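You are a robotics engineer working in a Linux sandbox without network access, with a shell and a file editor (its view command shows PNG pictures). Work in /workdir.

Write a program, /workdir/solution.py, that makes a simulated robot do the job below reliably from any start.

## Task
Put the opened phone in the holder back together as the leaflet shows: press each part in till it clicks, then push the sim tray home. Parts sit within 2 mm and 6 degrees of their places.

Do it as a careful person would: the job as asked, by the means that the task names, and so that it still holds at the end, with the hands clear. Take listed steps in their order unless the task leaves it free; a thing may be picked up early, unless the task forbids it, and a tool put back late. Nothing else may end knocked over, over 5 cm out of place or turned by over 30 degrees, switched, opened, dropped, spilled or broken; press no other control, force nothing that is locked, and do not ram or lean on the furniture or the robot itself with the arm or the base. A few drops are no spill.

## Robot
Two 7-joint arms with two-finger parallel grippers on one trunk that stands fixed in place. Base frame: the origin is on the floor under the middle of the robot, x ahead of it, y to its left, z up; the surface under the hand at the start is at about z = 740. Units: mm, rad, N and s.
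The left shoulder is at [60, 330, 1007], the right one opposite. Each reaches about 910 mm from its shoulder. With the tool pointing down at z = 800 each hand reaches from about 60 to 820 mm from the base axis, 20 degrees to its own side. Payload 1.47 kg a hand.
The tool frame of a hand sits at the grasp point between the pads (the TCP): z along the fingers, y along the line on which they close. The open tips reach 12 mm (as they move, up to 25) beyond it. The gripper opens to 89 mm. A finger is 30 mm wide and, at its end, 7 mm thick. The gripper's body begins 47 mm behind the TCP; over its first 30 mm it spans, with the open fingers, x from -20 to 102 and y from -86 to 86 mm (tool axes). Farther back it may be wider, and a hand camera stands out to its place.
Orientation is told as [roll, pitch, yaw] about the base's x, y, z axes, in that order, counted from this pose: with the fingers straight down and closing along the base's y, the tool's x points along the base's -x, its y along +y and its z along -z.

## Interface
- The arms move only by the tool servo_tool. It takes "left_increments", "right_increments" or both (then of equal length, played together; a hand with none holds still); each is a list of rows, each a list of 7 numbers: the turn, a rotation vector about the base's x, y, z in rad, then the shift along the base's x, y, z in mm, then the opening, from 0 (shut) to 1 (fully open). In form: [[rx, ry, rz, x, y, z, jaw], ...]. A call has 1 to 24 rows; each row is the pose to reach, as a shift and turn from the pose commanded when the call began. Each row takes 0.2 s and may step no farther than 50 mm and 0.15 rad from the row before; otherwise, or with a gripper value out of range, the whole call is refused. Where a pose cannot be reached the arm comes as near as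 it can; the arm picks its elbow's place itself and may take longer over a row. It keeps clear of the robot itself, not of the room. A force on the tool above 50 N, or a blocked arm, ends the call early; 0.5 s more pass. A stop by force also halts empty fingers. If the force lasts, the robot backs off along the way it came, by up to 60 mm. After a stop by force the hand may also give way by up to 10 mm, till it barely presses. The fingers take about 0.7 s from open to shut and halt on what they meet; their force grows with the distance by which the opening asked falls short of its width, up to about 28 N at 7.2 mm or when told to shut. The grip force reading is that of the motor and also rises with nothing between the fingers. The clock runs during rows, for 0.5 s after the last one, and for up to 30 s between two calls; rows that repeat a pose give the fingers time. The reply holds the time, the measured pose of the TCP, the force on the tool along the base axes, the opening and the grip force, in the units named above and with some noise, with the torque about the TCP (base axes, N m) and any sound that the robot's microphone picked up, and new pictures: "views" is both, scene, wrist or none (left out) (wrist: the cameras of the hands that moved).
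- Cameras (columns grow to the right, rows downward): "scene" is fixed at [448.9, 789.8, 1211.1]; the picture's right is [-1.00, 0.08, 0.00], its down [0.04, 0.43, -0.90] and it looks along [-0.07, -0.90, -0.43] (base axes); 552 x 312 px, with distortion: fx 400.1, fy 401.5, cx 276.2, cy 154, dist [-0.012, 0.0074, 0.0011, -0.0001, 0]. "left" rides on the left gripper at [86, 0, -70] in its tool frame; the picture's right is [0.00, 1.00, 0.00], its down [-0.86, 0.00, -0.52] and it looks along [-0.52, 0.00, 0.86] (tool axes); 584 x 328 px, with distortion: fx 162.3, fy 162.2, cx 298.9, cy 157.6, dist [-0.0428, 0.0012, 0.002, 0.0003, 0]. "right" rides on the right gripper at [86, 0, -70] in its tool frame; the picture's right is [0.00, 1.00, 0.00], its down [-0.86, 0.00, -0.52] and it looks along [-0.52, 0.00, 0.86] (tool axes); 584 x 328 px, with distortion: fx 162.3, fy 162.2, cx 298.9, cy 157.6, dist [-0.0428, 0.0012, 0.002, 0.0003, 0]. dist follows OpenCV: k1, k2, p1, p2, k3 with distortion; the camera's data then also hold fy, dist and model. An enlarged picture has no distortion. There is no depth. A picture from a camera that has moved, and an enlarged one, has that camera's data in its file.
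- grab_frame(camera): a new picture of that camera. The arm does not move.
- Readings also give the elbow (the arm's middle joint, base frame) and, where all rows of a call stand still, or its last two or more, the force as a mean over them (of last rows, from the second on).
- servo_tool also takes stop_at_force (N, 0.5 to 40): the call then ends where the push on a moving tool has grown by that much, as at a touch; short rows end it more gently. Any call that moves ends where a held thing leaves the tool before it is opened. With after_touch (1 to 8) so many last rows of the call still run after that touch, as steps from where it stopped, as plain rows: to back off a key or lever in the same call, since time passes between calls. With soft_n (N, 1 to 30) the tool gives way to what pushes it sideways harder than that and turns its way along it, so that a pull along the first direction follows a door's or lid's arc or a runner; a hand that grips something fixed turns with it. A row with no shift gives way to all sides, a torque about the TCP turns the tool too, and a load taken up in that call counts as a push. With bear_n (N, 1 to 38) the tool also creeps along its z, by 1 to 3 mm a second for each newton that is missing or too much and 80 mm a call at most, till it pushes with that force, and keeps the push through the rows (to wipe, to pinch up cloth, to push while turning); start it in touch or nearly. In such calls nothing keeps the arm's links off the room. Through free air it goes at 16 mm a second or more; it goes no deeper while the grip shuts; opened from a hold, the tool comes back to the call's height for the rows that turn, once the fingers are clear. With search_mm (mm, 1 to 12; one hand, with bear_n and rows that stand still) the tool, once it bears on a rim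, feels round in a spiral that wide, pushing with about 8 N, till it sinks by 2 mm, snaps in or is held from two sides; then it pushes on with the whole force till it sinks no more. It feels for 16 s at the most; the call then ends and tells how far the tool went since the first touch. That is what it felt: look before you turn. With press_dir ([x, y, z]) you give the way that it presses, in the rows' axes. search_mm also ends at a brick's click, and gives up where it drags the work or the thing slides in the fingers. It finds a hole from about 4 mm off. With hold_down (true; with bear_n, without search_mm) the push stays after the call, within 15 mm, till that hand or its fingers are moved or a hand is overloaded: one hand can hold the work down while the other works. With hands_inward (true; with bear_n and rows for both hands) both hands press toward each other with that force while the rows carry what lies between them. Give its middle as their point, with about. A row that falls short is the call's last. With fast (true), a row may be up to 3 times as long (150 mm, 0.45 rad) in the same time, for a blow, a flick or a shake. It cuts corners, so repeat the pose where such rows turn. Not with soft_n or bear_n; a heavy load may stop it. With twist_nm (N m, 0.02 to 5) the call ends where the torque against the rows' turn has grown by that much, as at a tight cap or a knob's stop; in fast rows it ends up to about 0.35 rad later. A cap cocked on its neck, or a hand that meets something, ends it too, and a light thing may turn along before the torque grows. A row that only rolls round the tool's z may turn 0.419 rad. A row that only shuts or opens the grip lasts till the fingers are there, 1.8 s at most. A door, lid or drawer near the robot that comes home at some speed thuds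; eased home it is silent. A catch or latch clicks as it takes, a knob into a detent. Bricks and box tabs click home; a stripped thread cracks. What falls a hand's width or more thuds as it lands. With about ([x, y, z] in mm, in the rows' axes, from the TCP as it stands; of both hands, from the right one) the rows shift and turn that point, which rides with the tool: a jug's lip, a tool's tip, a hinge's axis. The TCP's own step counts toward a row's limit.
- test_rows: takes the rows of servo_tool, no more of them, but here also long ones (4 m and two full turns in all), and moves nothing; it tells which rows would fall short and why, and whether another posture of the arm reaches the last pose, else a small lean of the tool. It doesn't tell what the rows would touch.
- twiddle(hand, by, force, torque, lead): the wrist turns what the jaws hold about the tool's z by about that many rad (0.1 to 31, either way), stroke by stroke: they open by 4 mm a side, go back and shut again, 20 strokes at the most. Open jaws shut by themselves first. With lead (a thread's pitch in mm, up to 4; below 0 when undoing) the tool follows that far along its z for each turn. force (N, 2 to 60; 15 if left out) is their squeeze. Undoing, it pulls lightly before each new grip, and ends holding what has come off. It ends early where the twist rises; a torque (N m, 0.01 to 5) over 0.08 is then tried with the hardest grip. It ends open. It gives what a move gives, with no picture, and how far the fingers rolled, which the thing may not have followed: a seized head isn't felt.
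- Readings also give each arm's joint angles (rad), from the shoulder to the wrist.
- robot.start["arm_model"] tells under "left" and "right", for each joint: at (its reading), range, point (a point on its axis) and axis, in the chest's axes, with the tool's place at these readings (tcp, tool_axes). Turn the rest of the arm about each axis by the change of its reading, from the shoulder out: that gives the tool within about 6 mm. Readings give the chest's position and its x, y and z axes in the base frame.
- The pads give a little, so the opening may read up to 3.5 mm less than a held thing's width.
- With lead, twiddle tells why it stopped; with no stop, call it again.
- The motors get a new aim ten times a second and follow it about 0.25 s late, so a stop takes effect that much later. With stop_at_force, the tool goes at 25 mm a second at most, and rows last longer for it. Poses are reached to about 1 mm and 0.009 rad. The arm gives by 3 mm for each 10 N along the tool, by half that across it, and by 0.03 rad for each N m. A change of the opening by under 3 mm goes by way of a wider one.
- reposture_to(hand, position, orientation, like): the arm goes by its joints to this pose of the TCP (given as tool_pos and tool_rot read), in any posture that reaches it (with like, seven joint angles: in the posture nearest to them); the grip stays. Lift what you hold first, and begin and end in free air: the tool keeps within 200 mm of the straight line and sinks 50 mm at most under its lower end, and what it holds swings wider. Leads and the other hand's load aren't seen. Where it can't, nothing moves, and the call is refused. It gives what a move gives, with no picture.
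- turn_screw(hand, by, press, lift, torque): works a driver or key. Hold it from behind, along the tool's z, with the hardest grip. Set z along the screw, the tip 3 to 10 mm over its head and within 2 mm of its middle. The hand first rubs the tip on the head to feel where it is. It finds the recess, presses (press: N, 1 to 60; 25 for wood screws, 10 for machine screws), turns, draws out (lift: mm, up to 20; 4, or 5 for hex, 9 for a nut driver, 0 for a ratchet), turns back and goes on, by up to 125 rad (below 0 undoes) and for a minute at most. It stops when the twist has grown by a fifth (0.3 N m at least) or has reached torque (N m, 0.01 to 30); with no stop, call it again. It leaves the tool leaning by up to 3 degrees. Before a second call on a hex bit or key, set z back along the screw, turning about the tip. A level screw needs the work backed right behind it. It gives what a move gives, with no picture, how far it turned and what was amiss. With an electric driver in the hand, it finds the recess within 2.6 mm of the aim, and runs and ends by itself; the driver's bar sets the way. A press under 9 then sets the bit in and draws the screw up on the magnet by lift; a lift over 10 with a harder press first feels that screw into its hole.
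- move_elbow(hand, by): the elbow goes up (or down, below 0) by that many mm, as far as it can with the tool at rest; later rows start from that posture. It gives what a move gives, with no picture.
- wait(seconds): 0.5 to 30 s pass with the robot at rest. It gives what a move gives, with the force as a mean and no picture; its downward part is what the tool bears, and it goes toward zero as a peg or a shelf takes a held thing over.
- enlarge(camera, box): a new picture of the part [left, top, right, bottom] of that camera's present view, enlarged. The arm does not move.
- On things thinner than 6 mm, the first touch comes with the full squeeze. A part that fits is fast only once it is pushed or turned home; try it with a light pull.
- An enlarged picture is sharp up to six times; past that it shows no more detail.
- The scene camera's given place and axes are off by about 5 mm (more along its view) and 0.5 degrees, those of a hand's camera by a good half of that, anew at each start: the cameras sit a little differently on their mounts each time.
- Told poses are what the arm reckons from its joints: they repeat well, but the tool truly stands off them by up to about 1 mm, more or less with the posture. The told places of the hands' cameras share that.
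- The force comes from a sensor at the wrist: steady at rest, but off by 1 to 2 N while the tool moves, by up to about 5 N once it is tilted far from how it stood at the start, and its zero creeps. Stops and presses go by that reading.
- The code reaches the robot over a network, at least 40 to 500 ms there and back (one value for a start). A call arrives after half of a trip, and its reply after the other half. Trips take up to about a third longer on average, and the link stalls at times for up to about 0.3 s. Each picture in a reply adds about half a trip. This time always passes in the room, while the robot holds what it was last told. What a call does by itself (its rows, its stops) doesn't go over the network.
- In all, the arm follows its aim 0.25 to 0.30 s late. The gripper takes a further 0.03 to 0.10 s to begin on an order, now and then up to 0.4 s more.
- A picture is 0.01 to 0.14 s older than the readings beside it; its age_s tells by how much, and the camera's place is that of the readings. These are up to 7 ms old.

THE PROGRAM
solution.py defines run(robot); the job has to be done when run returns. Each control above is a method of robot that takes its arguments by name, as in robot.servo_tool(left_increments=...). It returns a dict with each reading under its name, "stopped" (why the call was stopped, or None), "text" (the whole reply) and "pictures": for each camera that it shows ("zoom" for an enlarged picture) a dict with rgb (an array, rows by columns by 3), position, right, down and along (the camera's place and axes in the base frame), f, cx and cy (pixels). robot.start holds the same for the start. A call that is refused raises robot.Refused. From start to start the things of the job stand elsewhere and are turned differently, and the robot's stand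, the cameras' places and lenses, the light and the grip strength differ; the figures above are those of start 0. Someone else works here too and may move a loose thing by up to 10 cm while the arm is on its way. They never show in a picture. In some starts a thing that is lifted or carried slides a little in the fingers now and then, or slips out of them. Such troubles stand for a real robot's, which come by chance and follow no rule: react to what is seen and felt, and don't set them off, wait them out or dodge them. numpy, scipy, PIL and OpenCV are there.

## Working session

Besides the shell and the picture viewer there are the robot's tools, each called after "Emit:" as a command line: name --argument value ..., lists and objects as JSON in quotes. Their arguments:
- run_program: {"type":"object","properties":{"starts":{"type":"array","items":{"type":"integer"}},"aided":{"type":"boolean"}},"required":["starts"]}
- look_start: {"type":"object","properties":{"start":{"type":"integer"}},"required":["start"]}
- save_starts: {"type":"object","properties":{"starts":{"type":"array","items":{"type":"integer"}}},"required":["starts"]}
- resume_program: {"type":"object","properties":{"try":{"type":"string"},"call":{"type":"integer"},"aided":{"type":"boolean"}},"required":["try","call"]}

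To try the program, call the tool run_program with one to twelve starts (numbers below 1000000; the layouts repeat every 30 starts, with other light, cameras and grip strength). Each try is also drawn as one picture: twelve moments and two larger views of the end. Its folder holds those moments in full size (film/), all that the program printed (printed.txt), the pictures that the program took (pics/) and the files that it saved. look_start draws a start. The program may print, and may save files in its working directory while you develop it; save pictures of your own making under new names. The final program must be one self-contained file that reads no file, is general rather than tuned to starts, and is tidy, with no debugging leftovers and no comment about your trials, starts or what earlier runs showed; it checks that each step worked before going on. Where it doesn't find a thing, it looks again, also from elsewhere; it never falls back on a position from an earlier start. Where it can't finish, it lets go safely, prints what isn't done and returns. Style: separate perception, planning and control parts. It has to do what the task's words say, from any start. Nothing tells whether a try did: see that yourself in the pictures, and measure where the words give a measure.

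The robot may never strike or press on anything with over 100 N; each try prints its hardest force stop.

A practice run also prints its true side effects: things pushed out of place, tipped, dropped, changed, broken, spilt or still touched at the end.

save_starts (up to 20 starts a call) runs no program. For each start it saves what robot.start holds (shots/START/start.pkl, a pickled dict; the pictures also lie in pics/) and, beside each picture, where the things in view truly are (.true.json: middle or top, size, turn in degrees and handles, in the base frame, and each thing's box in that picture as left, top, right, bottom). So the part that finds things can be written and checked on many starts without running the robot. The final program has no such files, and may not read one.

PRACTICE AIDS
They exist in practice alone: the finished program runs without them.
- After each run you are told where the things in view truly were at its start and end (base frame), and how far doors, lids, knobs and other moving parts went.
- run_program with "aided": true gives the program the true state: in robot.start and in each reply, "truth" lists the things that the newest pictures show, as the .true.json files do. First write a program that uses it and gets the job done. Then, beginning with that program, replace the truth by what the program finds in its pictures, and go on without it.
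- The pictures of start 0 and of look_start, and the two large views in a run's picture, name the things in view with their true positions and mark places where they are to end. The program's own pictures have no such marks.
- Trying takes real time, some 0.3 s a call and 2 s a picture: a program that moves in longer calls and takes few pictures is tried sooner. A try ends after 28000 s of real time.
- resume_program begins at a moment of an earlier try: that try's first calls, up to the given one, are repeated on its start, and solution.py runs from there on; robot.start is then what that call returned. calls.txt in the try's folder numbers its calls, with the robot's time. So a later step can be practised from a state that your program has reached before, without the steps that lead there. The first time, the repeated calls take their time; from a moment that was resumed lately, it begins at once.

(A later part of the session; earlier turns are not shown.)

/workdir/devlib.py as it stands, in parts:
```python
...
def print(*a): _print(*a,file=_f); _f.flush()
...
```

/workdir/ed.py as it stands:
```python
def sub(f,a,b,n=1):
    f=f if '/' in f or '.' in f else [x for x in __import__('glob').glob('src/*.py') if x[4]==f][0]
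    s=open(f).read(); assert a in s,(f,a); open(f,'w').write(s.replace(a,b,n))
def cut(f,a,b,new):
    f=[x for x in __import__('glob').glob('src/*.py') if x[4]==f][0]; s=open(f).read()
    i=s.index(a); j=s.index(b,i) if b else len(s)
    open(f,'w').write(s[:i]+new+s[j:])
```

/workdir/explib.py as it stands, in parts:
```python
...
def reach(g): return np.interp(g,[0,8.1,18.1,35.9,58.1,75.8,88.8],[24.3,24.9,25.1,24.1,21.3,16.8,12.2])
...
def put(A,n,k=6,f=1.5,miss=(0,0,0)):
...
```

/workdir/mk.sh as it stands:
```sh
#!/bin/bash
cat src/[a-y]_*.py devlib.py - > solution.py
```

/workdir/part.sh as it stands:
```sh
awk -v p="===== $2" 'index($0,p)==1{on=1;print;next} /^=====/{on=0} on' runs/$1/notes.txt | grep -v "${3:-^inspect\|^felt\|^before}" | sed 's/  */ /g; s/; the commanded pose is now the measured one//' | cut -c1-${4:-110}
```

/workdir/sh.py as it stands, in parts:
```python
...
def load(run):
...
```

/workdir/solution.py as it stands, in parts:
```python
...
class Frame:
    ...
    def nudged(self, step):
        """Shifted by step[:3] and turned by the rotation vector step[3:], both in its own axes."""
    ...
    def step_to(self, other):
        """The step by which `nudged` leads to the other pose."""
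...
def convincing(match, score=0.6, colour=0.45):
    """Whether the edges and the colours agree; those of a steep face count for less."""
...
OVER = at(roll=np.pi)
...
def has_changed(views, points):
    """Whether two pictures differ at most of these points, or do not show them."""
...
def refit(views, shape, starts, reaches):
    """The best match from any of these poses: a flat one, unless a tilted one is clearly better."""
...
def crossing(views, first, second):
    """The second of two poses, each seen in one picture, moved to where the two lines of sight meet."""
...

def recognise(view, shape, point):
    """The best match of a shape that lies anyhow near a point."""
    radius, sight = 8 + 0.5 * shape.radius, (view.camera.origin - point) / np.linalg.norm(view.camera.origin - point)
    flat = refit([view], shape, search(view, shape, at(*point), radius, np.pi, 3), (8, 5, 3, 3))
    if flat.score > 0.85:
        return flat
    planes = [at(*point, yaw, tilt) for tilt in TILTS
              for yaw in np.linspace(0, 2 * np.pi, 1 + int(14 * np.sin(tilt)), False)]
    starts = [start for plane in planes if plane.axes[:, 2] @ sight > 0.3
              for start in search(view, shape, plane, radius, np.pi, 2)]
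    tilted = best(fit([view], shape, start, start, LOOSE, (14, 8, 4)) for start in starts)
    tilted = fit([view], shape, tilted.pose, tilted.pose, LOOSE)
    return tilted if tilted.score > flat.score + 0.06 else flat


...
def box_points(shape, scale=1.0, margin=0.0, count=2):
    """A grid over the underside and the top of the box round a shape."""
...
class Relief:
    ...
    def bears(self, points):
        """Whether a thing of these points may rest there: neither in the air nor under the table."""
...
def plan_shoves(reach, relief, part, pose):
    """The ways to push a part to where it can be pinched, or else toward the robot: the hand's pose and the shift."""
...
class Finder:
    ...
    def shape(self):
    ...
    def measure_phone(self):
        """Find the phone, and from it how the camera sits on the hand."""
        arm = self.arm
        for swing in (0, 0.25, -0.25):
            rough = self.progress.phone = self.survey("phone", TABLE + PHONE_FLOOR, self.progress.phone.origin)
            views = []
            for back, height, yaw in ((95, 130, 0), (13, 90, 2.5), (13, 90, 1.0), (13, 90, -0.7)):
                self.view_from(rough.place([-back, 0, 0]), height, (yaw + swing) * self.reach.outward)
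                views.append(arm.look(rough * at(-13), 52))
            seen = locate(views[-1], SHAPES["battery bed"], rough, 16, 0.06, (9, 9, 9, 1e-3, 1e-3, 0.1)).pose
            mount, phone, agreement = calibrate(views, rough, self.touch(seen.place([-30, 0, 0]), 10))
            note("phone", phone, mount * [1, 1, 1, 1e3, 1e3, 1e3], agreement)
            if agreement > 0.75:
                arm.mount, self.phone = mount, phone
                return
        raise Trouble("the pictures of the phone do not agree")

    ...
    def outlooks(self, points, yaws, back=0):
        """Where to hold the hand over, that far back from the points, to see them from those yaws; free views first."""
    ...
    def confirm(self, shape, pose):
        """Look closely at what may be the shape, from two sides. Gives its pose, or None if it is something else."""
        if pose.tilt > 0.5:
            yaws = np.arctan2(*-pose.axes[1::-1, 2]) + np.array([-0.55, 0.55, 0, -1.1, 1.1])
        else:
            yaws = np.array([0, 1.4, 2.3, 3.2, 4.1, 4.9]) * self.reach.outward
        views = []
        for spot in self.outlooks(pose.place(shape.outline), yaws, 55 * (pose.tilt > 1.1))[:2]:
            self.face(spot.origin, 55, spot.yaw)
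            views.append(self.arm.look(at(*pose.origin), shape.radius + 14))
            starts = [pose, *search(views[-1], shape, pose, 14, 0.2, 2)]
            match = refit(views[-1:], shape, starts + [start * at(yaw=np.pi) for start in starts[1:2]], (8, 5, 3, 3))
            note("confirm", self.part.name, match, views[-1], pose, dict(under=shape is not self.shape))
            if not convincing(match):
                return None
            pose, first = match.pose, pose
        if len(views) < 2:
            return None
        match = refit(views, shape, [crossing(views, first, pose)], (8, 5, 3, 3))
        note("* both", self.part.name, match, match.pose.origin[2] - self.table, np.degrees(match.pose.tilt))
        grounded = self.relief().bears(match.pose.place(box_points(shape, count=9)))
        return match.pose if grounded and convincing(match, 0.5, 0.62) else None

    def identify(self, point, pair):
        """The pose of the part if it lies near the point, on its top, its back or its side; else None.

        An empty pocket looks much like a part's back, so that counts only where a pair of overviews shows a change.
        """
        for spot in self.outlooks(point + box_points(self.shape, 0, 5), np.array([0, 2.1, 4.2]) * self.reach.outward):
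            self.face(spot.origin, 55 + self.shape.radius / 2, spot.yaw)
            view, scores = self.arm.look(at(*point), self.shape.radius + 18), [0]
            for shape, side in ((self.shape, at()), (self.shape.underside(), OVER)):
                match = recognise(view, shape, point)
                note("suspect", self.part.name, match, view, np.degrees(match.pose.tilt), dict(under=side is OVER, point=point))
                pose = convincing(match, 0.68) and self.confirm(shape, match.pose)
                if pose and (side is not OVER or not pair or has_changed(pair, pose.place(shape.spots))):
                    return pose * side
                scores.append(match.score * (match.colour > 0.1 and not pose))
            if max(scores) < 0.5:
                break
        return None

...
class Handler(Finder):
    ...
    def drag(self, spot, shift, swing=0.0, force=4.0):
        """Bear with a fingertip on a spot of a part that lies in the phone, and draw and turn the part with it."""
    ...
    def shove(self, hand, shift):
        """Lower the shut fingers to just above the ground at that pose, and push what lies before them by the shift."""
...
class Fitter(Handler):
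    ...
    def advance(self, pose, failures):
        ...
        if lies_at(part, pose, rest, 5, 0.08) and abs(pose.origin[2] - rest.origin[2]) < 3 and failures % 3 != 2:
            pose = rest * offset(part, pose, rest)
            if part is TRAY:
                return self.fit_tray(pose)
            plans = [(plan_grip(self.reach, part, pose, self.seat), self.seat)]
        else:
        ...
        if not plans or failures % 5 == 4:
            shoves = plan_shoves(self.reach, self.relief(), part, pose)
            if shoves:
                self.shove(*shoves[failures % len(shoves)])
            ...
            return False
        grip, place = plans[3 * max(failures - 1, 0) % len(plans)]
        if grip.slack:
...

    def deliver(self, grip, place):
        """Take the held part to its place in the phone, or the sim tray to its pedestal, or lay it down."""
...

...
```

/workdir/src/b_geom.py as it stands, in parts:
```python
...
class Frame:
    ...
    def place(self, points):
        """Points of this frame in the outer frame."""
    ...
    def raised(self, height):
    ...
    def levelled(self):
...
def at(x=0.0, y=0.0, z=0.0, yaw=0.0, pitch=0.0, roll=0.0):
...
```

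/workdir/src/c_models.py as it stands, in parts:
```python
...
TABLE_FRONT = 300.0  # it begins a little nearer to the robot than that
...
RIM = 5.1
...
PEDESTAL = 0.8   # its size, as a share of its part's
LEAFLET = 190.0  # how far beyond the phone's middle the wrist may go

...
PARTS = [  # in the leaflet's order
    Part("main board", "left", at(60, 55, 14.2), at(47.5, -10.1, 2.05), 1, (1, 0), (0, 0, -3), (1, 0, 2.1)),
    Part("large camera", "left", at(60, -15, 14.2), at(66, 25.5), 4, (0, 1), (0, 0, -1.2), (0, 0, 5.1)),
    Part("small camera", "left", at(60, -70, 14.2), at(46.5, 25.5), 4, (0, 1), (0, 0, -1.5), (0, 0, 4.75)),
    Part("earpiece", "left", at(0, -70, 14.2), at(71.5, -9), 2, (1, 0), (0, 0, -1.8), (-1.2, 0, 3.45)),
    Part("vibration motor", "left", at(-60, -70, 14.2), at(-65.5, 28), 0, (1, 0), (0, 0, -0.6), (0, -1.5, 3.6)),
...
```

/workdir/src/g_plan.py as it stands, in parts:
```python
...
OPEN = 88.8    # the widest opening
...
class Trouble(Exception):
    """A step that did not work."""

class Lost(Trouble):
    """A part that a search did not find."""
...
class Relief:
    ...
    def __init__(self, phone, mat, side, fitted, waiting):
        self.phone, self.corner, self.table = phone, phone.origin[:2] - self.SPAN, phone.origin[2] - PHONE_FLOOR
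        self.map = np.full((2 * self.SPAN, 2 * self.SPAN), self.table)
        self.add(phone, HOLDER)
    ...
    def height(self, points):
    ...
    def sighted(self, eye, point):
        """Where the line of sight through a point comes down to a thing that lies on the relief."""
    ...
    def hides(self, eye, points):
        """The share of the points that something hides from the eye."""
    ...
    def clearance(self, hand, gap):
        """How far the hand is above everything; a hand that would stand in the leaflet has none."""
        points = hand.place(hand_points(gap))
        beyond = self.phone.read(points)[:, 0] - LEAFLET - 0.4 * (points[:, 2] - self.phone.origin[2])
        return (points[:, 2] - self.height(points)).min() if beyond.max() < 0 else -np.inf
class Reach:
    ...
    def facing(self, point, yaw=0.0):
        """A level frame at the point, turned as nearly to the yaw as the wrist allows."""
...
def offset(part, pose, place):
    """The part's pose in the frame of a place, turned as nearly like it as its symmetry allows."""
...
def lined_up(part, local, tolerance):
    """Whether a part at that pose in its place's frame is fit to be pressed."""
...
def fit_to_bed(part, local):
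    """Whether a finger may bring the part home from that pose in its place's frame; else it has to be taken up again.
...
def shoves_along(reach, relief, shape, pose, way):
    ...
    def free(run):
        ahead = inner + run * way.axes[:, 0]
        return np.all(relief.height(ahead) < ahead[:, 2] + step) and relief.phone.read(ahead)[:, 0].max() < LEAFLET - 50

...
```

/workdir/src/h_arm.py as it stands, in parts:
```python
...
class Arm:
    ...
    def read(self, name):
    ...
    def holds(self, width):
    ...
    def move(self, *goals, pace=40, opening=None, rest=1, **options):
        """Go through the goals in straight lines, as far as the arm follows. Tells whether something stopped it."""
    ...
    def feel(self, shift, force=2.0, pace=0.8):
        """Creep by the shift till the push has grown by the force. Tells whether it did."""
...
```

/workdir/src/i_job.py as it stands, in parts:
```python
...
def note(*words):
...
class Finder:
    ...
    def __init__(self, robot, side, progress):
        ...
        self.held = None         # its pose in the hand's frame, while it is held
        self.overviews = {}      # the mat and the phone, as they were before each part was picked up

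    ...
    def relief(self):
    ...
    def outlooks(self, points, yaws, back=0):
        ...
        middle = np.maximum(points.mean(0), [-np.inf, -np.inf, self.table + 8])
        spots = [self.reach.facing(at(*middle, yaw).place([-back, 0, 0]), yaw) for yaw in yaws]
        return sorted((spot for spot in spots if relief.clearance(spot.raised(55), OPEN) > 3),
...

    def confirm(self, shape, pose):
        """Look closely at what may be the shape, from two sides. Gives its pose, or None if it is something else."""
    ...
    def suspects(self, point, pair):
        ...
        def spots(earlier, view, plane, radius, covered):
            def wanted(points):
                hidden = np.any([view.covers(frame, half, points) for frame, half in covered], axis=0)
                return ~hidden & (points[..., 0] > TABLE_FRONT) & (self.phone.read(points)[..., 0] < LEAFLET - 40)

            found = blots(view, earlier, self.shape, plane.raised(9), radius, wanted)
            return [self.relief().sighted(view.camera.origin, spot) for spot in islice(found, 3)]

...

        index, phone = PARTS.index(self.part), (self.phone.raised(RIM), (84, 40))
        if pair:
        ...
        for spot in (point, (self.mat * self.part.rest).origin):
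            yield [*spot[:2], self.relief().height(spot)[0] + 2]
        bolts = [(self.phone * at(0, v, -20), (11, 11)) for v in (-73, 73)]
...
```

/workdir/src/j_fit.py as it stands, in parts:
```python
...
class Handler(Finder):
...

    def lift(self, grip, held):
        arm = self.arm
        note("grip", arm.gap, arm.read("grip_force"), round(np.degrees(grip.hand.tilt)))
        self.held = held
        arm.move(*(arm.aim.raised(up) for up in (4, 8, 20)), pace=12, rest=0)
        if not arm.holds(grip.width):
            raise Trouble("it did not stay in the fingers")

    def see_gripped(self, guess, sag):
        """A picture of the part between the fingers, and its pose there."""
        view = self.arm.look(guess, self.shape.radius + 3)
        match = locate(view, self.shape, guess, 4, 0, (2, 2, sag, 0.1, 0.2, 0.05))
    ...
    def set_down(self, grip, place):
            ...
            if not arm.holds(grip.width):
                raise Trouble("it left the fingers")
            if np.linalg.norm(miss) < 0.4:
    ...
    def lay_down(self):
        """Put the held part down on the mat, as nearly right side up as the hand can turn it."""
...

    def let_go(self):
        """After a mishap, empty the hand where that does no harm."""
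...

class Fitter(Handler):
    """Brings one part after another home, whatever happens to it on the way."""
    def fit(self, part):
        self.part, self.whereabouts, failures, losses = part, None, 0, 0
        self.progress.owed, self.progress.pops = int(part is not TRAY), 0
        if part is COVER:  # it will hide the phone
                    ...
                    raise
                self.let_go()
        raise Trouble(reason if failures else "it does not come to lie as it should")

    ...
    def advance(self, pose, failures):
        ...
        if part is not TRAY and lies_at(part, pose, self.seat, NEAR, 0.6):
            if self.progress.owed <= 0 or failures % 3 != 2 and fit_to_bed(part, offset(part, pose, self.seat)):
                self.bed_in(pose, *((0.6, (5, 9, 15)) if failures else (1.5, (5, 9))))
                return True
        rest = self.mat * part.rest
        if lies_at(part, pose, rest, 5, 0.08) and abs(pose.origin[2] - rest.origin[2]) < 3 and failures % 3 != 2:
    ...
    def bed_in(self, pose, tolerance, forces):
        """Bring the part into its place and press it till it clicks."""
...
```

```bash
cd /workdir && cat > /tmp/e1.py <<'EOF'
from ed import *
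sub('g','''class Lost(Trouble):''','''class Slipped(Trouble):
    """A part that has left the fingers. Whatever they still grip is something else."""


class Lost(Trouble):''')
sub('h','''            raise Trouble("it left the fingers")''','''            raise Slipped("it left the fingers")''')
cut('j','    def lift(self, grip, held):','    def see_gripped','''    def lift(self, grip, held):
        arm, low = self.arm, self.arm.aim
        note("grip", arm.gap, arm.read("grip_force"), round(np.degrees(grip.hand.tilt)))
        self.held = held
        arm.move(*(low.raised(up) for up in (4, 8, 20)), pace=12, rest=0)
        if not arm.holds(grip.width):
            if arm.grips:
                arm.move(low.raised(1), pace=4, stop_at_force=3)
            raise Slipped("it did not stay in the fingers")

''')
sub('j','''            if not arm.holds(grip.width):
                raise Trouble("it left the fingers")
            if np.linalg.norm(miss)''','''            if not arm.holds(grip.width):
                raise Slipped("it left the fingers")
            if np.linalg.norm(miss)''')
cut('j','    def let_go(self):','class Fitter','''    def let_go(self, slipped=False):
        """After a mishap, empty the hand where that does no harm."""
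        arm = self.arm
        if self.held and arm.grips and not slipped:
            with suppress(Trouble):
                self.lay_down()
            if self.held and arm.grips:
                arm.feel([0, 0, self.table - arm.pose.origin[2]], 2, 4)
        if self.held:
            self.whereabouts, self.held = (arm.pose * self.held).levelled(), None
        arm.move(arm.aim, opening=arm.gap + 5, rest=3)
        arm.move(arm.aim.raised(2), rest=0)


''')
sub('j','''                self.let_go()
        raise''','''                self.let_go(isinstance(trouble, Slipped))
        raise''')
sub('j','''        self.part, self.whereabouts, failures, losses = part, None, 0, 0
''','''        self.part, self.whereabouts, self.beddings, failures, losses = part, None, 0, 0, 0
''')
sub('j','''            if self.progress.owed <= 0 or failures % 3 != 2 and fit_to_bed(part, offset(part, pose, self.seat)):
                self.bed_in(pose, *((0.6, (5, 9, 15)) if failures else (1.5, (5, 9))))
                return True
''','''            local, self.beddings = offset(part, pose, self.seat), self.beddings + 1
            stubborn = self.beddings % 3 == 0 and not (lined_up(part, local, 1) and local.tilt < 0.05)
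            if self.progress.owed <= 0 or fit_to_bed(part, local) and not stubborn:
                self.bed_in(pose, *((0.6, (5, 9, 15)) if self.beddings > 1 else (1.5, (5, 9))))
                return True
''')
sub('i','''        self.overviews = {} ''','''        self.beddings = 0        # how often it has been found near its place
        self.overviews = {} ''')
# leaflet
sub('c','''LEAFLET = 190.0  # how far beyond the phone's middle the wrist may go''','''LEAFLET = 190.0  # how far the hand may go beyond the middle of the phone or of the mat, whichever is farther''')
sub('g','''        self.map = np.full((2 * self.SPAN''','''        self.limit = max(phone.origin[0], mat.origin[0]) + LEAFLET
        self.map = np.full((2 * self.SPAN''')
sub('g','''beyond = self.phone.read(points)[:, 0] - LEAFLET - 0.4''','''beyond = points[:, 0] - self.limit - 0.4''')
sub('g','''relief.phone.read(ahead)[:, 0].max() < LEAFLET - 50''','''ahead[:, 0].max() < relief.limit - 50''')
sub('i','''(points[..., 0] > TABLE_FRONT) & (self.phone.read(points)[..., 0] < LEAFLET - 40)''','''(points[..., 0] > TABLE_FRONT) & (points[..., 0] < relief.limit - 40)''')
sub('i','''            return [self.relief().sighted(''','''            return [relief.sighted(''')
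sub('i','''        index, phone = PARTS.index(self.part), (self.phone.raised(RIM), (84, 40))''','''        relief, index, phone = self.relief(), PARTS.index(self.part), (self.phone.raised(RIM), (84, 40))''')
sub('i','''yield [*spot[:2], self.relief().height(spot)[0] + 2]''','''yield [*spot[:2], relief.height(spot)[0] + 2]''')
cut('i','''        spots = [self.reach.facing(at(*middle''','''    def confirm(''','''        spots = []
        for yaw in yaws:
            tries = (self.reach.facing(at(*middle, yaw).place([-back, 0, 0]) - [x, 0, 0], yaw) for x in (0, 20, 40, 60))
            spots += islice((spot for spot in tries if relief.clearance(spot.raised(55), OPEN) > 3), 1)
        return sorted(spots, key=lambda spot: max(relief.hides(spot.place(eye), points), 0.1))

''')
EOF
python /tmp/e1.py; ./part.sh 055_start492 earpiece '^before\|^blot' 150 | head -90
```

```text
===== earpiece 380/215s
inspect earpiece [ 0.6 -0.1 -1.1 0. 0. 0.1] s0.96 c0.92 #26
felt 14.68 seen 13.64
overview earpiece #27
grip 16.00 7.2 28
* DROP 0.63 6
RETRY dropped on purpose
hunt earpiece #29
mat [ 0. -0.6 -0. -0. 0. 0.1] s1.00 c0.87
suspect earpiece [ 719.9 -26.9 732. -146.6] s0.59 c0.55 25.50 #30
suspect earpiece [ 712.5 -27.7 741.9 -136.8] s0.98 c1.00 89.57 #31
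confirm earpiece [-0.3 0. -0.5 0.2 2.1 0.3] s1.00 c1.00 #32
confirm earpiece [-1.1 -0.7 1.2 -0.8 -1.6 -0.9] s0.92 c1.00 #33
* both earpiece [ 711.2 -27.7 743.7 -136.9] s0.88 c1.00 4.26 91.05
* found [52.57 74.04 4.29] tilt 89 err [-1. -0. 1.] true tilt 90 283s
* shoved [ 0.07 14. 0. ] [ 0. 14.3 0.7] [0.1 1.1 1.1]
confirm earpiece [ 1.6 0.9 5.5 -3. 0.7 -1.2] s1.00 c1.00 #34
confirm earpiece [-1. 0. 0.8 0.3 0. 0.5] s1.00 c1.00 #35
* both earpiece [714.6 -22.4 743. 46.6] s0.74 c1.00 3.53 89.78
* shoved [-10.18 9.61 0. ] [-10.3 10.05 -0.39] [0.5 1.7 0.3]
confirm earpiece [ 0.3 12. -0.3 -0.3 -0. -0.3] s1.00 c1.00 #36
confirm earpiece [-0.3 0.1 0.4 0.3 0. 0.4] s1.00 c1.00 #37
* both earpiece [705.8 -13.5 743.4 46.8] s1.00 c1.00 4.00 90.04
* pinch 10 38.00 [ 704.56 -15.08 769.85 -133.71] to None
* pinch short by 0.35 slack 1.70
grip 16.00 10.9 128
* lay down [752.94 180.61 757.67 -22.22] 89.99 89.99 hand [751.44 181.2 784.42 158.4 ] 37.90
* touched [0.36 0.1 1.18] 16.00
confirm earpiece [-0.6 -0.8 0.6 -0.2 0.6 0.6] s0.88 c0.55 #39
hunt earpiece #40
mat [-0. -0.8 -0. -0. 0. 0.1] s1.00 c0.87
suspect earpiece [774.2 182. 731.9 -23.8] s0.55 c0.60 61.43 #41
suspect earpiece [753.9 180.2 756.2 -21.8] s0.99 c1.00 91.48 #42
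confirm earpiece [ 1.4 -0.2 0.6 0.2 -0.6 -0. ] s0.93 c1.00 #43
confirm earpiece [-1.1 -0.1 -0.4 -0.2 -0.6 0.2] s0.98 c1.00 #44
* both earpiece [753. 180. 757. -21.8] s0.43 c0.04 17.57 0.01
suspect earpiece [752.8 180.6 756.7 -22.1] s1.00 c0.57 88.76 #45
confirm earpiece [-1.7 -1. 1.1 0.4 2.3 1. ] s0.85 c0.55 #46
suspect earpiece [755.8 179.4 756.8 158.4] s0.99 c1.00 88.94 #47
confirm earpiece [ 6.2 5.4 2.9 1.2 -6.2 -0.8] s0.80 c1.00 #48
suspect earpiece [748.3 172.4 745.9 134. ] s0.62 c1.00 72.51 #49
suspect earpiece [745.8 161.9 731.7 -37.8] s1.00 c1.00 62.70 #50
confirm earpiece [ 2.5 13.1 2.4 -2.5 -3.9 14.1] s0.38 c1.00 #51
suspect earpiece [ 577.3 -70.1 768.5 -179.9] s0.51 c0.17 0.00 #52
suspect earpiece [589.3 -69.6 753.4 177.2] s0.84 c0.00 7.59 #53
suspect earpiece [572.4 -61.8 767.3 169.7] s0.59 c0.55 28.89 #54
suspect earpiece [ 575.2 -66.9 778.8 -179. ] s0.79 c1.00 3.66 #55
confirm earpiece [ 9. 0.3 6.7 -5.6 -3. 0.4] s0.77 c0.20 #56
suspect earpiece [591. -36.9 826.4 171. ] s0.61 c0.92 104.64 #57
suspect earpiece [577.7 -67.9 770.2 -17.5] s0.80 c1.00 85.00 #58
confirm earpiece [ 7.5 -1.3 -3.5 -7.6 -2.2 -17.9] s0.69 c1.00 #59
confirm earpiece [-4.8 9.7 0.4 -0.2 -0.2 10. ] s0.45 c1.00 #60
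suspect earpiece [ 680.2 -92.1 788.4 -170.3] s0.73 c0.83 95.43 #61
confirm earpiece [ 1.9 7.4 -0.8 0.6 1.8 4.8] s0.82 c0.79 #62
confirm earpiece [-18.4 11.4 4.8 60.4 -75.6 -9.9] s0.38 c0.53 #63
suspect earpiece [ 722.8 -102.4 747.7 -156.8] s0.86 c1.00 66.42 #64
confirm earpiece [ -3. -5.4 -4.1 -23.2 5.6 -173.1] s0.74 c1.00 #65
confirm earpiece [ 14.7 -3.8 0.1 -47.5 53. -14.4] s0.54 c1.00 #66
 ! None [-3.96 -5.51 11.13 0. 0.01 0.01] 85.70 [ 0.39 1.07 0.44 0.87 -0.43 1.08 -0.29]
* unwinding [ 0.39 1.07 0.44 0.87 -0.43 1.08 -0.29] [-3.96 -5.51 11.13 0. 0.01 0.01]
 ! None [ 6.81 3.12 -13.65 -0. -0.01 -0.01] 88.80 [ 0.39 1.04 0.44 0.85 -0.41 1.15 -0.3 ]
suspect earpiece [687.6 -76.6 720.7 9.9] s0.62 c1.00 75.24 #67
suspect earpiece [683.5 -85.7 774.3 -6.3] s0.79 c1.00 24.13 #68
confirm earpiece [ -3.6 2. 6.1 -22.1 20.4 4.4] s0.63 c1.00 #69
confirm earpiece [ -0.4 -11.7 10.8 3.8 -17.4 1.6] s0.73 c1.00 #70
* both earpiece [683.9 -84.3 773.6 -0.4] s0.48 c1.00 34.20 3.28
suspect earpiece [700.1 -78.6 799.7 166.9] s0.54 c0.99 56.17 #71
suspect earpiece [683.5 -96.7 773.6 179.6] s0.72 c1.00 16.76 #72
confirm earpiece [ 3.4 -2.6 9. 7. -21.7 -3.7] s0.73 c1.00 #73
confirm earpiece [-0.7 4.3 9.3 -3.3 17.7 3.9] s0.72 c1.00 #74
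* both earpiece [681.4 -90.9 782.2 179.2] s0.34 c0.89 42.79 5.95
suspect earpiece [657.9 83.7 753.2 -22.2] s0.35 c0.00 0.00 #75
suspect earpiece [683.9 83.2 717.4 157.3] s0.72 c1.00 68.62 #76
confirm earpiece [ 0. 0. 0. 14.4 -67.1 -0. ] s0.00 c0.00 #77
suspect earpiece [667.1 72.7 767.8 -16.3] s0.54 c0.00 12.95 #78
suspect earpiece [648.5 105.1 716.2 159.5] s0.74 c1.00 65.85 #79
confirm earpiece [ -4.9 -15. 1.5 -4.3 -10.5 -168.9] s0.48 c1.00 #80
suspect earpiece [662.6 84.8 752.1 -21.5] s0.47 c0.00 7.33 #81
suspect earpiece [647.4 61. 714.4 -23.6] s0.77 c1.00 63.24 #82
confirm earpiece [-15.6 8.8 -3. 62. -12.7 -1.4] s0.42 c0.00 #83
hunt earpiece #84
suspect earpiece [ 584.9 382.3 741. -171.9] s0.05 c0.55 0.00 #85
suspect earpiece [ 585.1 379. 743.5 -145.4] s0.14 c1.00 55.11 #86
suspect earpiece [ 561.2 380.8 741.4 -172.3] s0.07 c0.55 0.00 #87
suspect earpiece [ 546.9 372.9 735.2 -161.2] s0.20 c1.00 82.82 #88
hunt earpiece #89
suspect earpiece [667.8 -24.8 712.8 10.2] s0.72 c0.99 116.18 #90
confirm earpiece [ 5.7 -8.1 -1.3 -16.1 4.8 178.9] s0.62 c0.55 #91
confirm earpiece [ -0. -1.4 -4. 5. -115.5 68.3] s0.36 c0.55 #92
suspect earpiece [668.9 -24. 744. 179.8] s0.54 c1.00 0.00 #93
```

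```bash
cd /workdir && python - <<'EOF'
import json,glob
rows=[]
for d in sorted(glob.glob('shots/*')):
    try:
        T={}
        for f in glob.glob(d+'/pics/*.true.json')+glob.glob(d+'/*.true.json'):
            j=json.load(open(f)); j=j if isinstance(j,list) else j.get('things',j)
            for t in j: T[t['name']]=t
        if not rows: print([(k,v.get('centre'),v.get('size'),v.get('tilt')) for k,v in T.items() if 'leaf' in k or 'mat' in k or 'phone' in k or 'holder' in k])
        lf=[v for k,v in T.items() if 'leaf' in k][0]; ph=[v for k,v in T.items() if 'holder' in k or k.endswith('phone')][0]; ms=[v['centre'][0] for k,v in T.items() if 'mat' in k]
        rows.append((d,lf['centre'][0]-ph['centre'][0],[round(lf['centre'][0]-m) for m in ms],round(lf['centre'][1]-ph['centre'][1]),ph.get('yaw')))
    except Exception as e: print(d,repr(e))
for r in rows: print(r)
EOF
```

```text
[('silver phone battery', [480.0, -243.0, 756.0], [58.0, 78.0, 4.0], 0), ('blue small parts mat', [431.0, 200.0, 747.0], [210.0, 200.0, 14.0], 0), ('opened teal phone', [460.0, -50.0, 772.0], [75.0, 158.0, 7.0], 0), ('blue large parts mat', [450.0, -327.0, 750.0], [230.0, 240.0, 20.0], 0), ('phone leaflet', [788.0, 53.0, 873.0], [420.0, 193.0, 265.0], 0)]
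shots/1 IndexError('list index out of range')
shots/11 IndexError('list index out of range')
shots/12 IndexError('list index out of range')
shots/13 IndexError('list index out of range')
shots/14 IndexError('list index out of range')
shots/15 IndexError('list index out of range')
shots/16 IndexError('list index out of range')
shots/17 IndexError('list index out of range')
shots/19 IndexError('list index out of range')
shots/2 IndexError('list index out of range')
shots/21 IndexError('list index out of range')
shots/22 IndexError('list index out of range')
shots/23 IndexError('list index out of range')
shots/25 IndexError('list index out of range')
shots/26 IndexError('list index out of range')
shots/27 IndexError('list index out of range')
shots/29 IndexError('list index out of range')
shots/3 IndexError('list index out of range')
shots/4 IndexError('list index out of range')
shots/6 IndexError('list index out of range')
shots/7 IndexError('list index out of range')
shots/8 IndexError('list index out of range')
shots/9 IndexError('list index out of range')
('shots/0', 328.0, [357, 338], 103, -90.0)
('shots/10', 297.0, [276, 341], -85, -90.0)
('shots/18', 313.0, [284, 247], 21, -90.0)
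('shots/20', 283.0, [369, 284], -82, -90.0)
('shots/24', 250.0, [271, 263], -31, -90.0)
('shots/28', 271.0, [249, 305], -10, -90.0)
('shots/5', 349.0, [303, 255], -15, -90.0)
```

```bash
cd /workdir && ./part.sh 055_start489 'small camera' '^before' 130 | head -40; ./part.sh 055_start483 'large camera' '^before' 130 | head -36;  ./part.sh 055_start499 'vibration motor' '^before' 130 | head -60
```

```text
===== small camera 292/167s
inspect small camera [ 0.5 -0.3 -0.7 0. -0. -0.1] s1.00 c0.94 #23
felt 14.88 seen 14.28
overview small camera #24
grip 12.00 5.5 2
* DROP 0.35 7
RETRY dropped on purpose
hunt small camera #26
mat [-0.5 -0.5 -0. -0. 0. -0.1] s1.00 c0.84
blot 0.97 [676.12 31.43 748.75]
suspect small camera [680.2 32.7 735.1 129.2] s0.38 c0.70 83.30 #27
suspect small camera [ 685.9 33.2 738. -128.3] s0.83 c1.00 54.23 #28
confirm small camera [ 2.1 -11.7 -2.5 21.9 -0.1 -21.6] s0.64 c0.75 #29
confirm small camera [-5.2 4.6 -4.7 17.5 1.7 2.9] s0.64 c0.54 #30
* both small camera [ 675.4 29.5 756. -153.4] s0.35 c0.54 16.22 0.01
suspect small camera [ 672.6 -23.5 741.7 -118.4] s0.01 c0.58 0.00 #31
suspect small camera [677.8 -19.8 753.1 64. ] s0.20 c0.00 130.36 #32
suspect small camera [696.6 77.7 754.4 14.8] s0.31 c0.03 67.86 #33
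suspect small camera [703.3 77.5 747.6 31. ] s0.47 c1.00 77.85 #34
hunt small camera #35
blot 1.46 [ 653.78 -143.25 748.75]
blot 1.43 [483.63 166.84 748.75]
blot 1.34 [475.5 -99.9 748.75]
suspect small camera [ 653.8 -154.7 756.8 -179.8] s0.19 c0.58 0.00 #36
suspect small camera [ 653.8 -154.4 760.7 -179.8] s0.49 c0.99 0.00 #37
suspect small camera [498.7 172.2 742.8 -44.4] s0.45 c0.58 109.92 #38
suspect small camera [491.7 169.3 737.4 144.5] s0.75 c1.00 72.55 #39
confirm small camera [ 3.9 6.6 4. 0.7 11.9 172.9] s0.37 c1.00 #40
suspect small camera [ 486.7 158.6 744.5 -155.9] s0.25 c0.01 15.99 #41
suspect small camera [ 486. 172. 737.1 -168.2] s0.57 c1.00 120.68 #42
suspect small camera [484.3 161.4 736.3 56.7] s0.40 c0.58 112.38 #43
suspect small camera [487.5 168.3 744.2 -53.7] s0.62 c1.00 101.63 #44
suspect small camera [ 481.6 -113.2 749.4 85.7] s0.34 c0.55 6.61 #45
suspect small camera [ 485. -113.1 744.7 90.1] s0.64 c1.00 58.46 #46
suspect small camera [469.5 -90.7 757.4 20.4] s0.33 c0.58 58.83 #47
suspect small camera [ 476.3 -80.4 765.6 -170.1] s0.86 c1.00 64.30 #48
confirm small camera [ 3.6 11.3 -0. -0.1 -0.6 -10.2] s0.25 c1.00 #49
suspect small camera [ 487.9 -106.6 742. 177. ] s0.37 c0.58 67.42 #50
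suspect small camera [ 489. -112.7 753.2 -89. ] s0.72 c0.16 3.75 #51
hunt small camera #52
===== large camera 212/136s
inspect large camera [ 0.5 0.1 -0.2 -0. -0. 0.2] s0.93 c1.00 #13
felt 14.62 seen 14.22
overview large camera #14
* pinch short by 0.05 slack 2.10
grip 15.30 10.7 117
* lay down [608.36 132.52 761.28 73.73] 90.00 90.00 hand [602.72 113.55 781.54 73.45] 26.98
* touched [-0.12 -0.55 1.56] 15.30
* STOOD
RETRY stood on purpose
hunt large camera #16
mat [-0.1 -0.8 -0. -0. 0. 0. ] s0.99 c0.85
blot 0.27 [625.7 136.11 748.2 ]
suspect large camera [623.2 130.8 745.2 46. ] s0.39 c0.72 75.83 #17
suspect large camera [621.5 132.4 749.3 94.5] s0.60 c1.00 83.16 #18
suspect large camera [614.3 130.6 762.6 -47. ] s0.38 c0.35 76.77 #19
suspect large camera [ 626.4 132.5 744.2 -174.4] s0.76 c1.00 84.49 #20
confirm large camera [ 29.8 -10.1 -14.8 69.1 -48.7 0.8] s0.38 c0.14 #21
hunt large camera #22
blot 1.44 [424.55 331.41 748.2 ]
blot 1.40 [440.99 -3.64 748.2 ]
blot 1.25 [602.66 -13.74 748.2 ]
suspect large camera [432. 337. 734.4 -23.3] s0.21 c1.00 45.03 #23
suspect large camera [ 433.6 340.8 740.9 -147.9] s0.47 c1.00 52.52 #24
suspect large camera [443.2 -19.1 747.6 103.4] s0.32 c1.00 85.25 #25
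suspect large camera [435.7 -3.8 765.3 -1.2] s0.69 c1.00 84.01 #26
confirm large camera [ 3. -3. 6.1 2.3 -3.4 -0.9] s0.66 c1.00 #27
confirm large camera [-13.2 -9.3 -0.4 -1.6 2.1 14.7] s0.45 c1.00 #28
suspect large camera [ 443.8 -9.5 750. -148.3] s0.20 c0.48 5.03 #29
suspect large camera [425. -15.2 766.4 -1.7] s0.63 c0.14 17.94 #30
suspect large camera [ 434.6 -12.1 742.9 -177.8] s0.39 c1.00 7.47 #31
suspect large camera [ 437.9 -14.5 753.3 -175.4] s0.94 c1.00 14.70 #32
confirm large camera [-10.9 3.4 0.5 -15.8 -3.4 -11.2] s0.37 c1.00 #33
suspect large camera [ 606.3 -6.4 760.4 -161. ] s0.26 c1.00 80.88 #34
suspect large camera [589.1 -24.1 751.4 -86.4] s0.48 c0.79 12.65 #35
hunt large camera #36
===== vibration motor 498/274s
inspect vibration motor [-0.1 0. -0. -0. -0. -7.1] s0.92 c0.86 #38
felt 14.19 seen 14.10
overview vibration motor #39
gripped vibration motor [ 0.8 1.5 -0.1 1.2 -13.9 -0.2] s0.70 c0.80 #41
gripped vibration motor [ 0.5 0.9 -0.3 0.3 6.7 -0. ] s0.76 c0.80 #42
gripped vibration motor [ 0.6 0.9 -0.5 0.5 3.9 0. ] s0.79 c0.79 #43
gripped vibration motor [ 0.7 0.8 -0.8 0.3 -0.2 0. ] s0.76 c0.80 #44
grip 9.60 19.9 0
* DROP 0.86 1
RETRY dropped on purpose
hunt vibration motor #45
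mat [ 0. -0.3 -0. -0. 0. 0. ] s1.00 c0.83
blot 0.92 [586.11 59.45 748.83]
blot 0.44 [698.35 -25.17 748.83]
blot 0.32 [575.89 4.89 748.83]
suspect vibration motor [ 585.6 59.3 749.4 -114. ] s0.91 c0.88 0.01 #46
confirm vibration motor [-0.3 0.8 -1. 0. 0. -0.1] s0.94 c0.88 #47
confirm vibration motor [-0.3 -1.6 -0.5 -0. -0. 1.1] s0.90 c0.88 #48
* both vibration motor [ 585.8 59.3 749.4 -115. ] s0.84 c0.87 9.57 0.01
* found [-74.08 58.87 11.37] tilt 0 err [-0. 0. 0.] true tilt 0 325s
* shoved [-12.69 5.91 0. ] [-12.36 6.05 -0.57] [-0.5 -0.5 0.6]
hunt vibration motor #49
mat [ 0.1 -0.1 -0. -0. 0. -0. ] s0.99 c0.85
blot 0.99 [577.07 63.34 748.83]
blot 0.43 [698.34 -16.17 748.83]
blot 0.29 [576.1 -7.39 748.83]
suspect vibration motor [577.9 60.9 747.8 176.5] s0.91 c0.88 0.00 #50
confirm vibration motor [ 0.3 -0.2 0.6 -0. 0. -3.7] s0.92 c0.88 #51
confirm vibration motor [ 1.1 0. -0. 0. -0. -1.1] s0.90 c0.88 #52
* both vibration motor [576.9 61. 749.1 161.5] s0.61 c0.87 9.30 0.00
* found [-82.94 60.56 11.1 ] tilt 0 err [-0. -0. -0.] true tilt 0 351s
RETRY the fingers met something on their way down
hunt vibration motor #53
mat [ 0.1 -0.4 -0. -0. 0. 0. ] s1.00 c0.85
blot 0.99 [576.96 62.97 748.83]
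blot 0.47 [698.48 -17.81 748.83]
blot 0.31 [671.98 -69.08 748.83]
suspect vibration motor [ 578. 61. 747.9 -180. ] s0.89 c0.88 0.00 #54
confirm vibration motor [ 0.1 -0.2 -0. -0. -0. 11.4] s0.91 c0.88 #55
confirm vibration motor [ 1.3 -0.5 0.3 0. -0. -0.4] s0.92 c0.87 #56
* both vibration motor [ 577.1 61.1 749. -177.2] s0.78 c0.87 9.19 0.74
* found [-82.82 60.66 10.99] tilt 1 err [ 0. 0. -0.] true tilt 0 381s
RETRY the fingers met something on their way down
hunt vibration motor #57
mat [-0. -0.3 -0. -0. 0. 0. ] s0.99 c0.84
blot 0.97 [576.74 62.53 748.83]
blot 0.33 [575.89 -35.91 748.83]
blot 0.27 [670.8 -69.98 748.83]
suspect vibration motor [ 577.8 61. 748.2 -150.3] s0.90 c0.88 0.00 #58
confirm vibration motor [ 0.1 0.1 -0.2 -0. -0. 11.4] s0.92 c0.88 #59
confirm vibration motor [ 0.5 -1.4 0.1 0. -0. -168.8] s0.89 c0.88 #60
* both vibration motor [576.9 61. 749.2 50.7] s0.90 c0.88 9.37 0.00
* found [-82.96 60.54 11.17] tilt 0 err [-0. -0. -0.] true tilt 0 410s
* shoved [-10.84 8.86 0. ] [-10.6 8.9 0.2] [-0.4 -0.6 0.9]
hunt vibration motor #61
mat [-0.2 -0.3 -0. -0. 0. 0. ] s0.99 c0.84
blot 0.78 [576.46 66.92 748.83]
blot 0.34 [575.87 -17.34 748.83]
blot 0.29 [743.42 40.81 748.83]
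```

```bash
cd /workdir && python lz.py 055_start489 4 0.5 27 28 29 30 && cp pics/a.png pics/b.png && python lz.py 055_start483 4 0.5 17 18 19 20; grep "TRUTH" runs/055_start489/notes.txt runs/055_start483/notes.txt runs/055_start499/notes.txt | cut -c1-220; ./part.sh 055_start499 'vibration motor' '^before' 130 | sed -n 61,76p; python - <<'EOF'
from PIL import Image
a,b=Image.open('/workdir/pics/b.png'),Image.open('/workdir/pics/a.png')
c=Image.new('RGB',(max(a.width,b.width),a.height+b.height)); c.paste(a,(0,0)); c.paste(b,(0,a.height)); c.save('/workdir/pics/a.png'); print(c.size)
EOF
```

```text
runs/055_start489/notes.txt:* TRUTH [{'centre': [674.0, 31.0, 750.0], 'yaw': 120.0, 'tilt': 90, 'foot_top_z': [744.0, 756.0], 'size': [12.0, 12.0, 5.0]}] [660.58 -19.93 783.22]
runs/055_start489/notes.txt:* TRUTH [{'centre': [674.0, 31.0, 750.0], 'yaw': 120.0, 'tilt': 90, 'foot_top_z': [744.0, 756.0], 'size': [12.0, 12.0, 5.0]}] [660.58 -19.93 783.22]
runs/055_start489/notes.txt:* TRUTH [{'centre': [674.0, 31.0, 750.0], 'yaw': 120.0, 'tilt': 90, 'foot_top_z': [744.0, 756.0], 'size': [12.0, 12.0, 5.0]}]
runs/055_start483/notes.txt:* TRUTH [{'centre': [610.0, 132.0, 761.0], 'yaw': 162.0, 'tilt': 90, 'foot_top_z': [754.0, 769.0], 'size': [15.0, 15.0, 5.0]}] [612.36 136.52 761.28]
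runs/055_start499/notes.txt:* TRUTH [{'centre': [576.0, 67.0, 745.0], 'yaw': 60.0, 'tilt': 115, 'foot_top_z': [738.0, 752.0], 'size': [10.0, 10.0, 4.0]}] [576.93  60.97 749.2 ]
runs/055_start499/notes.txt:* TRUTH [{'centre': [576.0, 67.0, 745.0], 'yaw': 60.0, 'tilt': 115, 'foot_top_z': [738.0, 752.0], 'size': [10.0, 10.0, 4.0]}] [576.93  60.97 749.2 ]
runs/055_start499/notes.txt:* TRUTH [{'centre': [576.0, 67.0, 745.0], 'yaw': 60.0, 'tilt': 115, 'foot_top_z': [738.0, 752.0], 'size': [10.0, 10.0, 4.0]}]
suspect vibration motor [560.9 57.4 732.1 65.7] s0.42 c0.23 24.80 #62
suspect vibration motor [572.3 56.5 726.6 68.7] s0.54 c1.00 26.57 #63
suspect vibration motor [ 577.7 66.4 742.1 -150.4] s0.39 c0.26 13.01 #64
suspect vibration motor [ 577.9 67. 743.8 -120.2] s0.48 c0.94 0.00 #65
suspect vibration motor [561.9 -14.9 794.1 35.8] s0.58 c0.31 123.20 #66
suspect vibration motor [ 576.3 -15.7 767.7 -179. ] s0.76 c1.00 55.37 #67
confirm vibration motor [-8.6 9.8 -0.1 1.1 55.4 -0.1] s0.30 c0.88 #68
suspect vibration motor [580.2 -14. 745.7 45.6] s0.31 c0.31 78.84 #69
suspect vibration motor [572.6 -23.7 766.4 179.9] s0.24 c0.82 0.00 #70
suspect vibration motor [734.9 36.8 765.4 -47.1] s0.36 c0.79 69.19 #71
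suspect vibration motor [731.5 39.1 769.2 -75.4] s0.42 c1.00 58.21 #72
suspect vibration motor [563.9 104.2 758.3 180. ] s0.33 c0.00 29.56 #73
suspect vibration motor [561.1 105.8 762.1 -69.4] s0.47 c1.00 67.75 #74
hunt vibration motor #75
blot 1.48 [418.24 -21.42 748.83]
blot 1.47 [770.43 257.28 748.83]
(1172, 328)
```

View /workdir/pics/a.png

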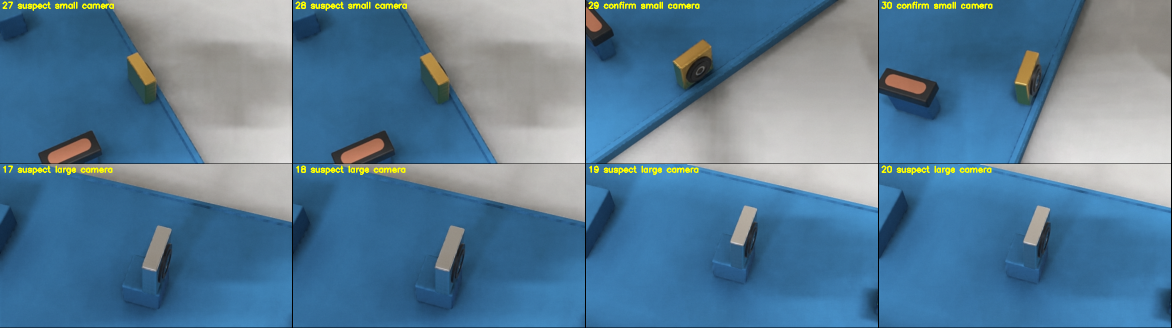

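```bash
cd /workdir && ./part.sh 055_start492 earpiece '^before\|^blot\|^suspect' 150 | grep -n "found\|both\|dragged\|shoved\|pinch\|RETRY\|!" | sed -n 14,50p; grep TRUTH runs/055_start485/notes.txt | cut -c1-200
```

```text
51:* both earpiece [681.4 -90.9 782.2 179.2] s0.34 c0.89 42.79 5.95
61:RETRY it is nowhere to be seen
66:* both earpiece [ 664.3 -121.1 774.5 89.8] s0.45 c1.00 35.03 5.52
70:* both earpiece [ 662.3 -121.6 771.7 -92.5] s0.36 c1.00 32.24 21.70
73:* both earpiece [ 634.2 -121.9 790.3 -90.3] s0.40 c0.97 50.86 0.01
76:* both earpiece [ 742.9 -190. 727.7 1.9] s0.50 c1.00 -11.72 9.83
79:* both earpiece [ 731.3 -112.9 772.4 -178.8] s0.58 c1.00 32.97 0.02
80:* found [ 71.87 -12.27 31.22] tilt 180 err [ -24. -293. 14.] true tilt 90 1351s
81:* dragged 4.00 [-11.82 2.08 -0. ] 0.00 [-0.8 1.1 2.1] True
86:* both earpiece [ 661. -121.5 774.4 89.4] s0.36 c1.00 34.91 0.00
89:* both earpiece [ 664.2 -121.9 773.7 89.3] s0.47 c1.00 34.22 15.45
92:* both earpiece [ 665.5 -122.9 773.4 -88. ] s0.57 c1.00 33.99 14.64
93:* found [ 6.24 -22.16 32.29] tilt 165 err [ -89. -302. 15.] true tilt 90 1472s
94:* pinch 20 63.04 [ 663.91 -104.81 794.61 89.79] to None
95:* pinch short by 2.32 slack 1.70
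97:RETRY it did not stay in the fingers
103:* both earpiece [ 664.1 -121.5 774.7 89.7] s0.49 c1.00 35.24 5.76
106:* both earpiece [ 660.7 -145.5 787.9 89.9] s0.30 c1.00 48.45 59.76
109:* both earpiece [659.4 -94.1 806. -90.6] s0.03 c1.00 66.50 0.00
112:* both earpiece [ 732.3 -112.4 772.4 -5.6] s0.47 c0.94 32.99 68.16
116:* both earpiece [ 691.9 -124.3 772.7 179.5] s0.29 c0.26 33.29 0.00
119:* both earpiece [ 730.5 -113.4 773.2 179.2] s0.72 c1.00 33.75 6.61
120:* found [ 70.87 -12.89 32.01] tilt 173 err [ -25. -294. 14.] true tilt 90 1676s
121: ! heard: pop
122:* dragged 4.00 [-11.8 2.19 -0. ] 0.00 [2. 1.7 2.7] False
129:* both earpiece [ 730.8 -113.6 772.9 179.3] s0.62 c1.00 33.49 6.29
130:* found [ 71.19 -13.09 31.75] tilt 174 err [ -24. -294. 14.] true tilt 90 1726s
131:* dragged 4.00 [-11.79 2.21 -0. ] 0.00 [1.1 0.7 2.2] False
138:* both earpiece [ 730.8 -113.8 772.5 179. ] s0.61 c1.00 33.10 3.58
139:* found [ 71.45 -13.32 31.35] tilt 176 err [ -24. -294. 14.] true tilt 90 1787s
140:* dragged 4.00 [-11.79 2.25 -0. ] 0.00 [0.5 0.9 2.4] False
147:* both earpiece [ 730.6 -113.7 772.3 179.3] s0.62 c1.00 32.90 3.25
148:* found [ 71.28 -13.19 31.15] tilt 177 err [ -24. -294. 14.] true tilt 90 1844s
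149:* dragged 4.00 [-11.79 2.23 -0. ] 0.00 [0.8 1. 2.8] False
157:* both earpiece [ 730.3 -114.2 772.9 179.3] s0.70 c1.00 33.49 5.75
158:* found [ 70.8 -13.66 31.75] tilt 174 err [ -25. -294. 14.] true tilt 90 1925s
159:* dragged 4.00 [-11.77 2.32 -0. ] 0.00 [1.7 1.1 1.9] False
* TRUTH [{'centre': [487.0, 92.0, 742.0], 'yaw': -99.0, 'tilt': 180, 'foot_top_z': [740.0, 744.0], 'size': [10.0, 10.0, 4.0]}] [459.12  47.73 782.07]
* TRUTH [{'centre': [487.0, 92.0, 742.0], 'yaw': -99.0, 'tilt': 180, 'foot_top_z': [740.0, 744.0], 'size': [10.0, 10.0, 4.0]}] [459.12  47.73 782.07]
* TRUTH [{'centre': [487.0, 92.0, 742.0], 'yaw': -99.0, 'tilt': 180, 'foot_top_z': [740.0, 744.0], 'size': [10.0, 10.0, 4.0]}]
* TRUTH [{'centre': [648.0, 164.0, 745.0], 'yaw': 90.0, 'tilt': 180, 'foot_top_z': [744.0, 745.0], 'size': [12.0, 98.0, 2.0]}] [649.33 165.35 744.24]
* TRUTH [{'centre': [648.0, 164.0, 745.0], 'yaw': 90.0, 'tilt': 180, 'foot_top_z': [744.0, 745.0], 'size': [12.0, 98.0, 2.0]}] [649.33 165.35 744.24]
* TRUTH [{'centre': [648.0, 164.0, 745.0], 'yaw': 90.0, 'tilt': 180, 'foot_top_z': [744.0, 745.0], 'size': [12.0, 98.0, 2.0]}]
```

```bash
cd /workdir && cat > /tmp/e2.py <<'EOF'
from ed import *
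sub('i','''        views = []
        for spot in self.outlooks(pose.place(shape.outline)''','''        views, matches = [], []
        for spot in self.outlooks(pose.place(shape.outline)''')
cut('i','''            pose, first = match.pose, pose
''','''    def identify''','''            pose, matches = match.pose, [*matches, match]
        if len(views) < 2:
            return None
        match = refit(views, shape, [crossing(views, matches[0].pose, pose)], (8, 5, 3, 3))
        note("* both", self.part.name, match, match.pose.origin[2] - self.table, np.degrees(match.pose.tilt))
        if not convincing(match, 0.5, 0.62):
            match = agreement(*matches)
        return match.pose if match and self.relief().bears(match.pose.place(box_points(shape, count=9))) else None

''')
sub('f','''def recognise(''','''def agreement(first, second):
    """The match half way between two good ones that are nearly the same, else None."""
    step = first.pose.step_to(second.pose)
    alike = np.linalg.norm(step[:3]) < 3 and np.linalg.norm(step[3:]) < 0.08
    good = convincing(first, 0.85, 0.62) and convincing(second, 0.85, 0.62)
    return first._replace(pose=first.pose.nudged(step / 2)) if alike and good else None


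def recognise(''')
sub('f','''mount, phone, agreement''','''mount, phone, agreement''',0) if False else None
sub('i','''mount, phone, agreement = calibrate''','''mount, phone, accord = calibrate''')
sub('i','''[1, 1, 1, 1e3, 1e3, 1e3], agreement)
            if agreement > 0.75''','''[1, 1, 1, 1e3, 1e3, 1e3], accord)
            if accord > 0.75''')
sub('i','''        An empty pocket looks much like a part's back, so that counts only where a pair of overviews shows a change.
''','''        A pocket or a bolt looks much like a part's back, so above the ground a pair of overviews has to show a change.
''')
sub('i','''                if pose and (side is not OVER or not pair or has_changed(pair, pose.place(shape.spots))):
''','''                doubtful = pose and pair and side is OVER and self.relief().height(pose.origin)[0] > self.table + 6
                if pose and (not doubtful or has_changed(pair, pose.place(shape.spots))):
''')
sub('i','''        self.overviews = {} ''','''        self.pushes = []         # the points from which it has been pushed
        self.overviews = {} ''')
sub('j','''        self.part, self.whereabouts, self.beddings, failures, losses = part, None, 0, 0, 0
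''','''        self.part, self.whereabouts, self.beddings, self.pushes = part, None, 0, []
        failures = losses = 0
''')
cut('j','''            shoves = plan_shoves(self.reach''','''        grip, place = plans[3''','''            self.dislodge(pose)
            return False
''')
sub('j','''    def deliver(self''','''    def dislodge(self, pose):
        """Push the part to where the fingers can get at it, in another way each time that it has stayed put."""
        futile = sum(np.linalg.norm(pose.origin - point) < 2.5 for point in self.pushes)
        self.pushes.append(pose.origin)
        shoves = plan_shoves(self.reach, self.relief(), self.part, pose)
        if shoves:
            self.shove(*shoves[futile % len(shoves)])
        elif futile < 2 and np.all(abs(self.phone.read(pose.origin)) < (80, 38, 14)):
            inward = (self.phone.origin - pose.origin) * [1, 1, 0]
            self.drag(pose.place(box_points(self.shape, 0)).max(0), 12 * inward / np.linalg.norm(inward))
        else:
            raise Trouble("the fingers cannot get at it")

    def deliver(self''')
EOF
python /tmp/e2.py
python final.py && python unused.py; (cat tail_t.py; echo "LIMIT=1700") | ./mk.sh; python -c "import ast;ast.parse(open('/workdir/solution.py').read())"; python pb.py 6 2>&1 | tail -5
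```

```text
1864 lines; long: [949, 1075]
large camera 1 bad 0 shoves 0 lay 0 tmax 0.3
small camera 1 bad 0 shoves 0 lay 1 tmax 1.3
earpiece 1 bad 0 shoves 0 lay 0 tmax 0.4
vibration motor 1 bad 0 shoves 0 lay 0 tmax 0.3
charging board 1 bad 0 shoves 0 lay 0 tmax 0.3
```

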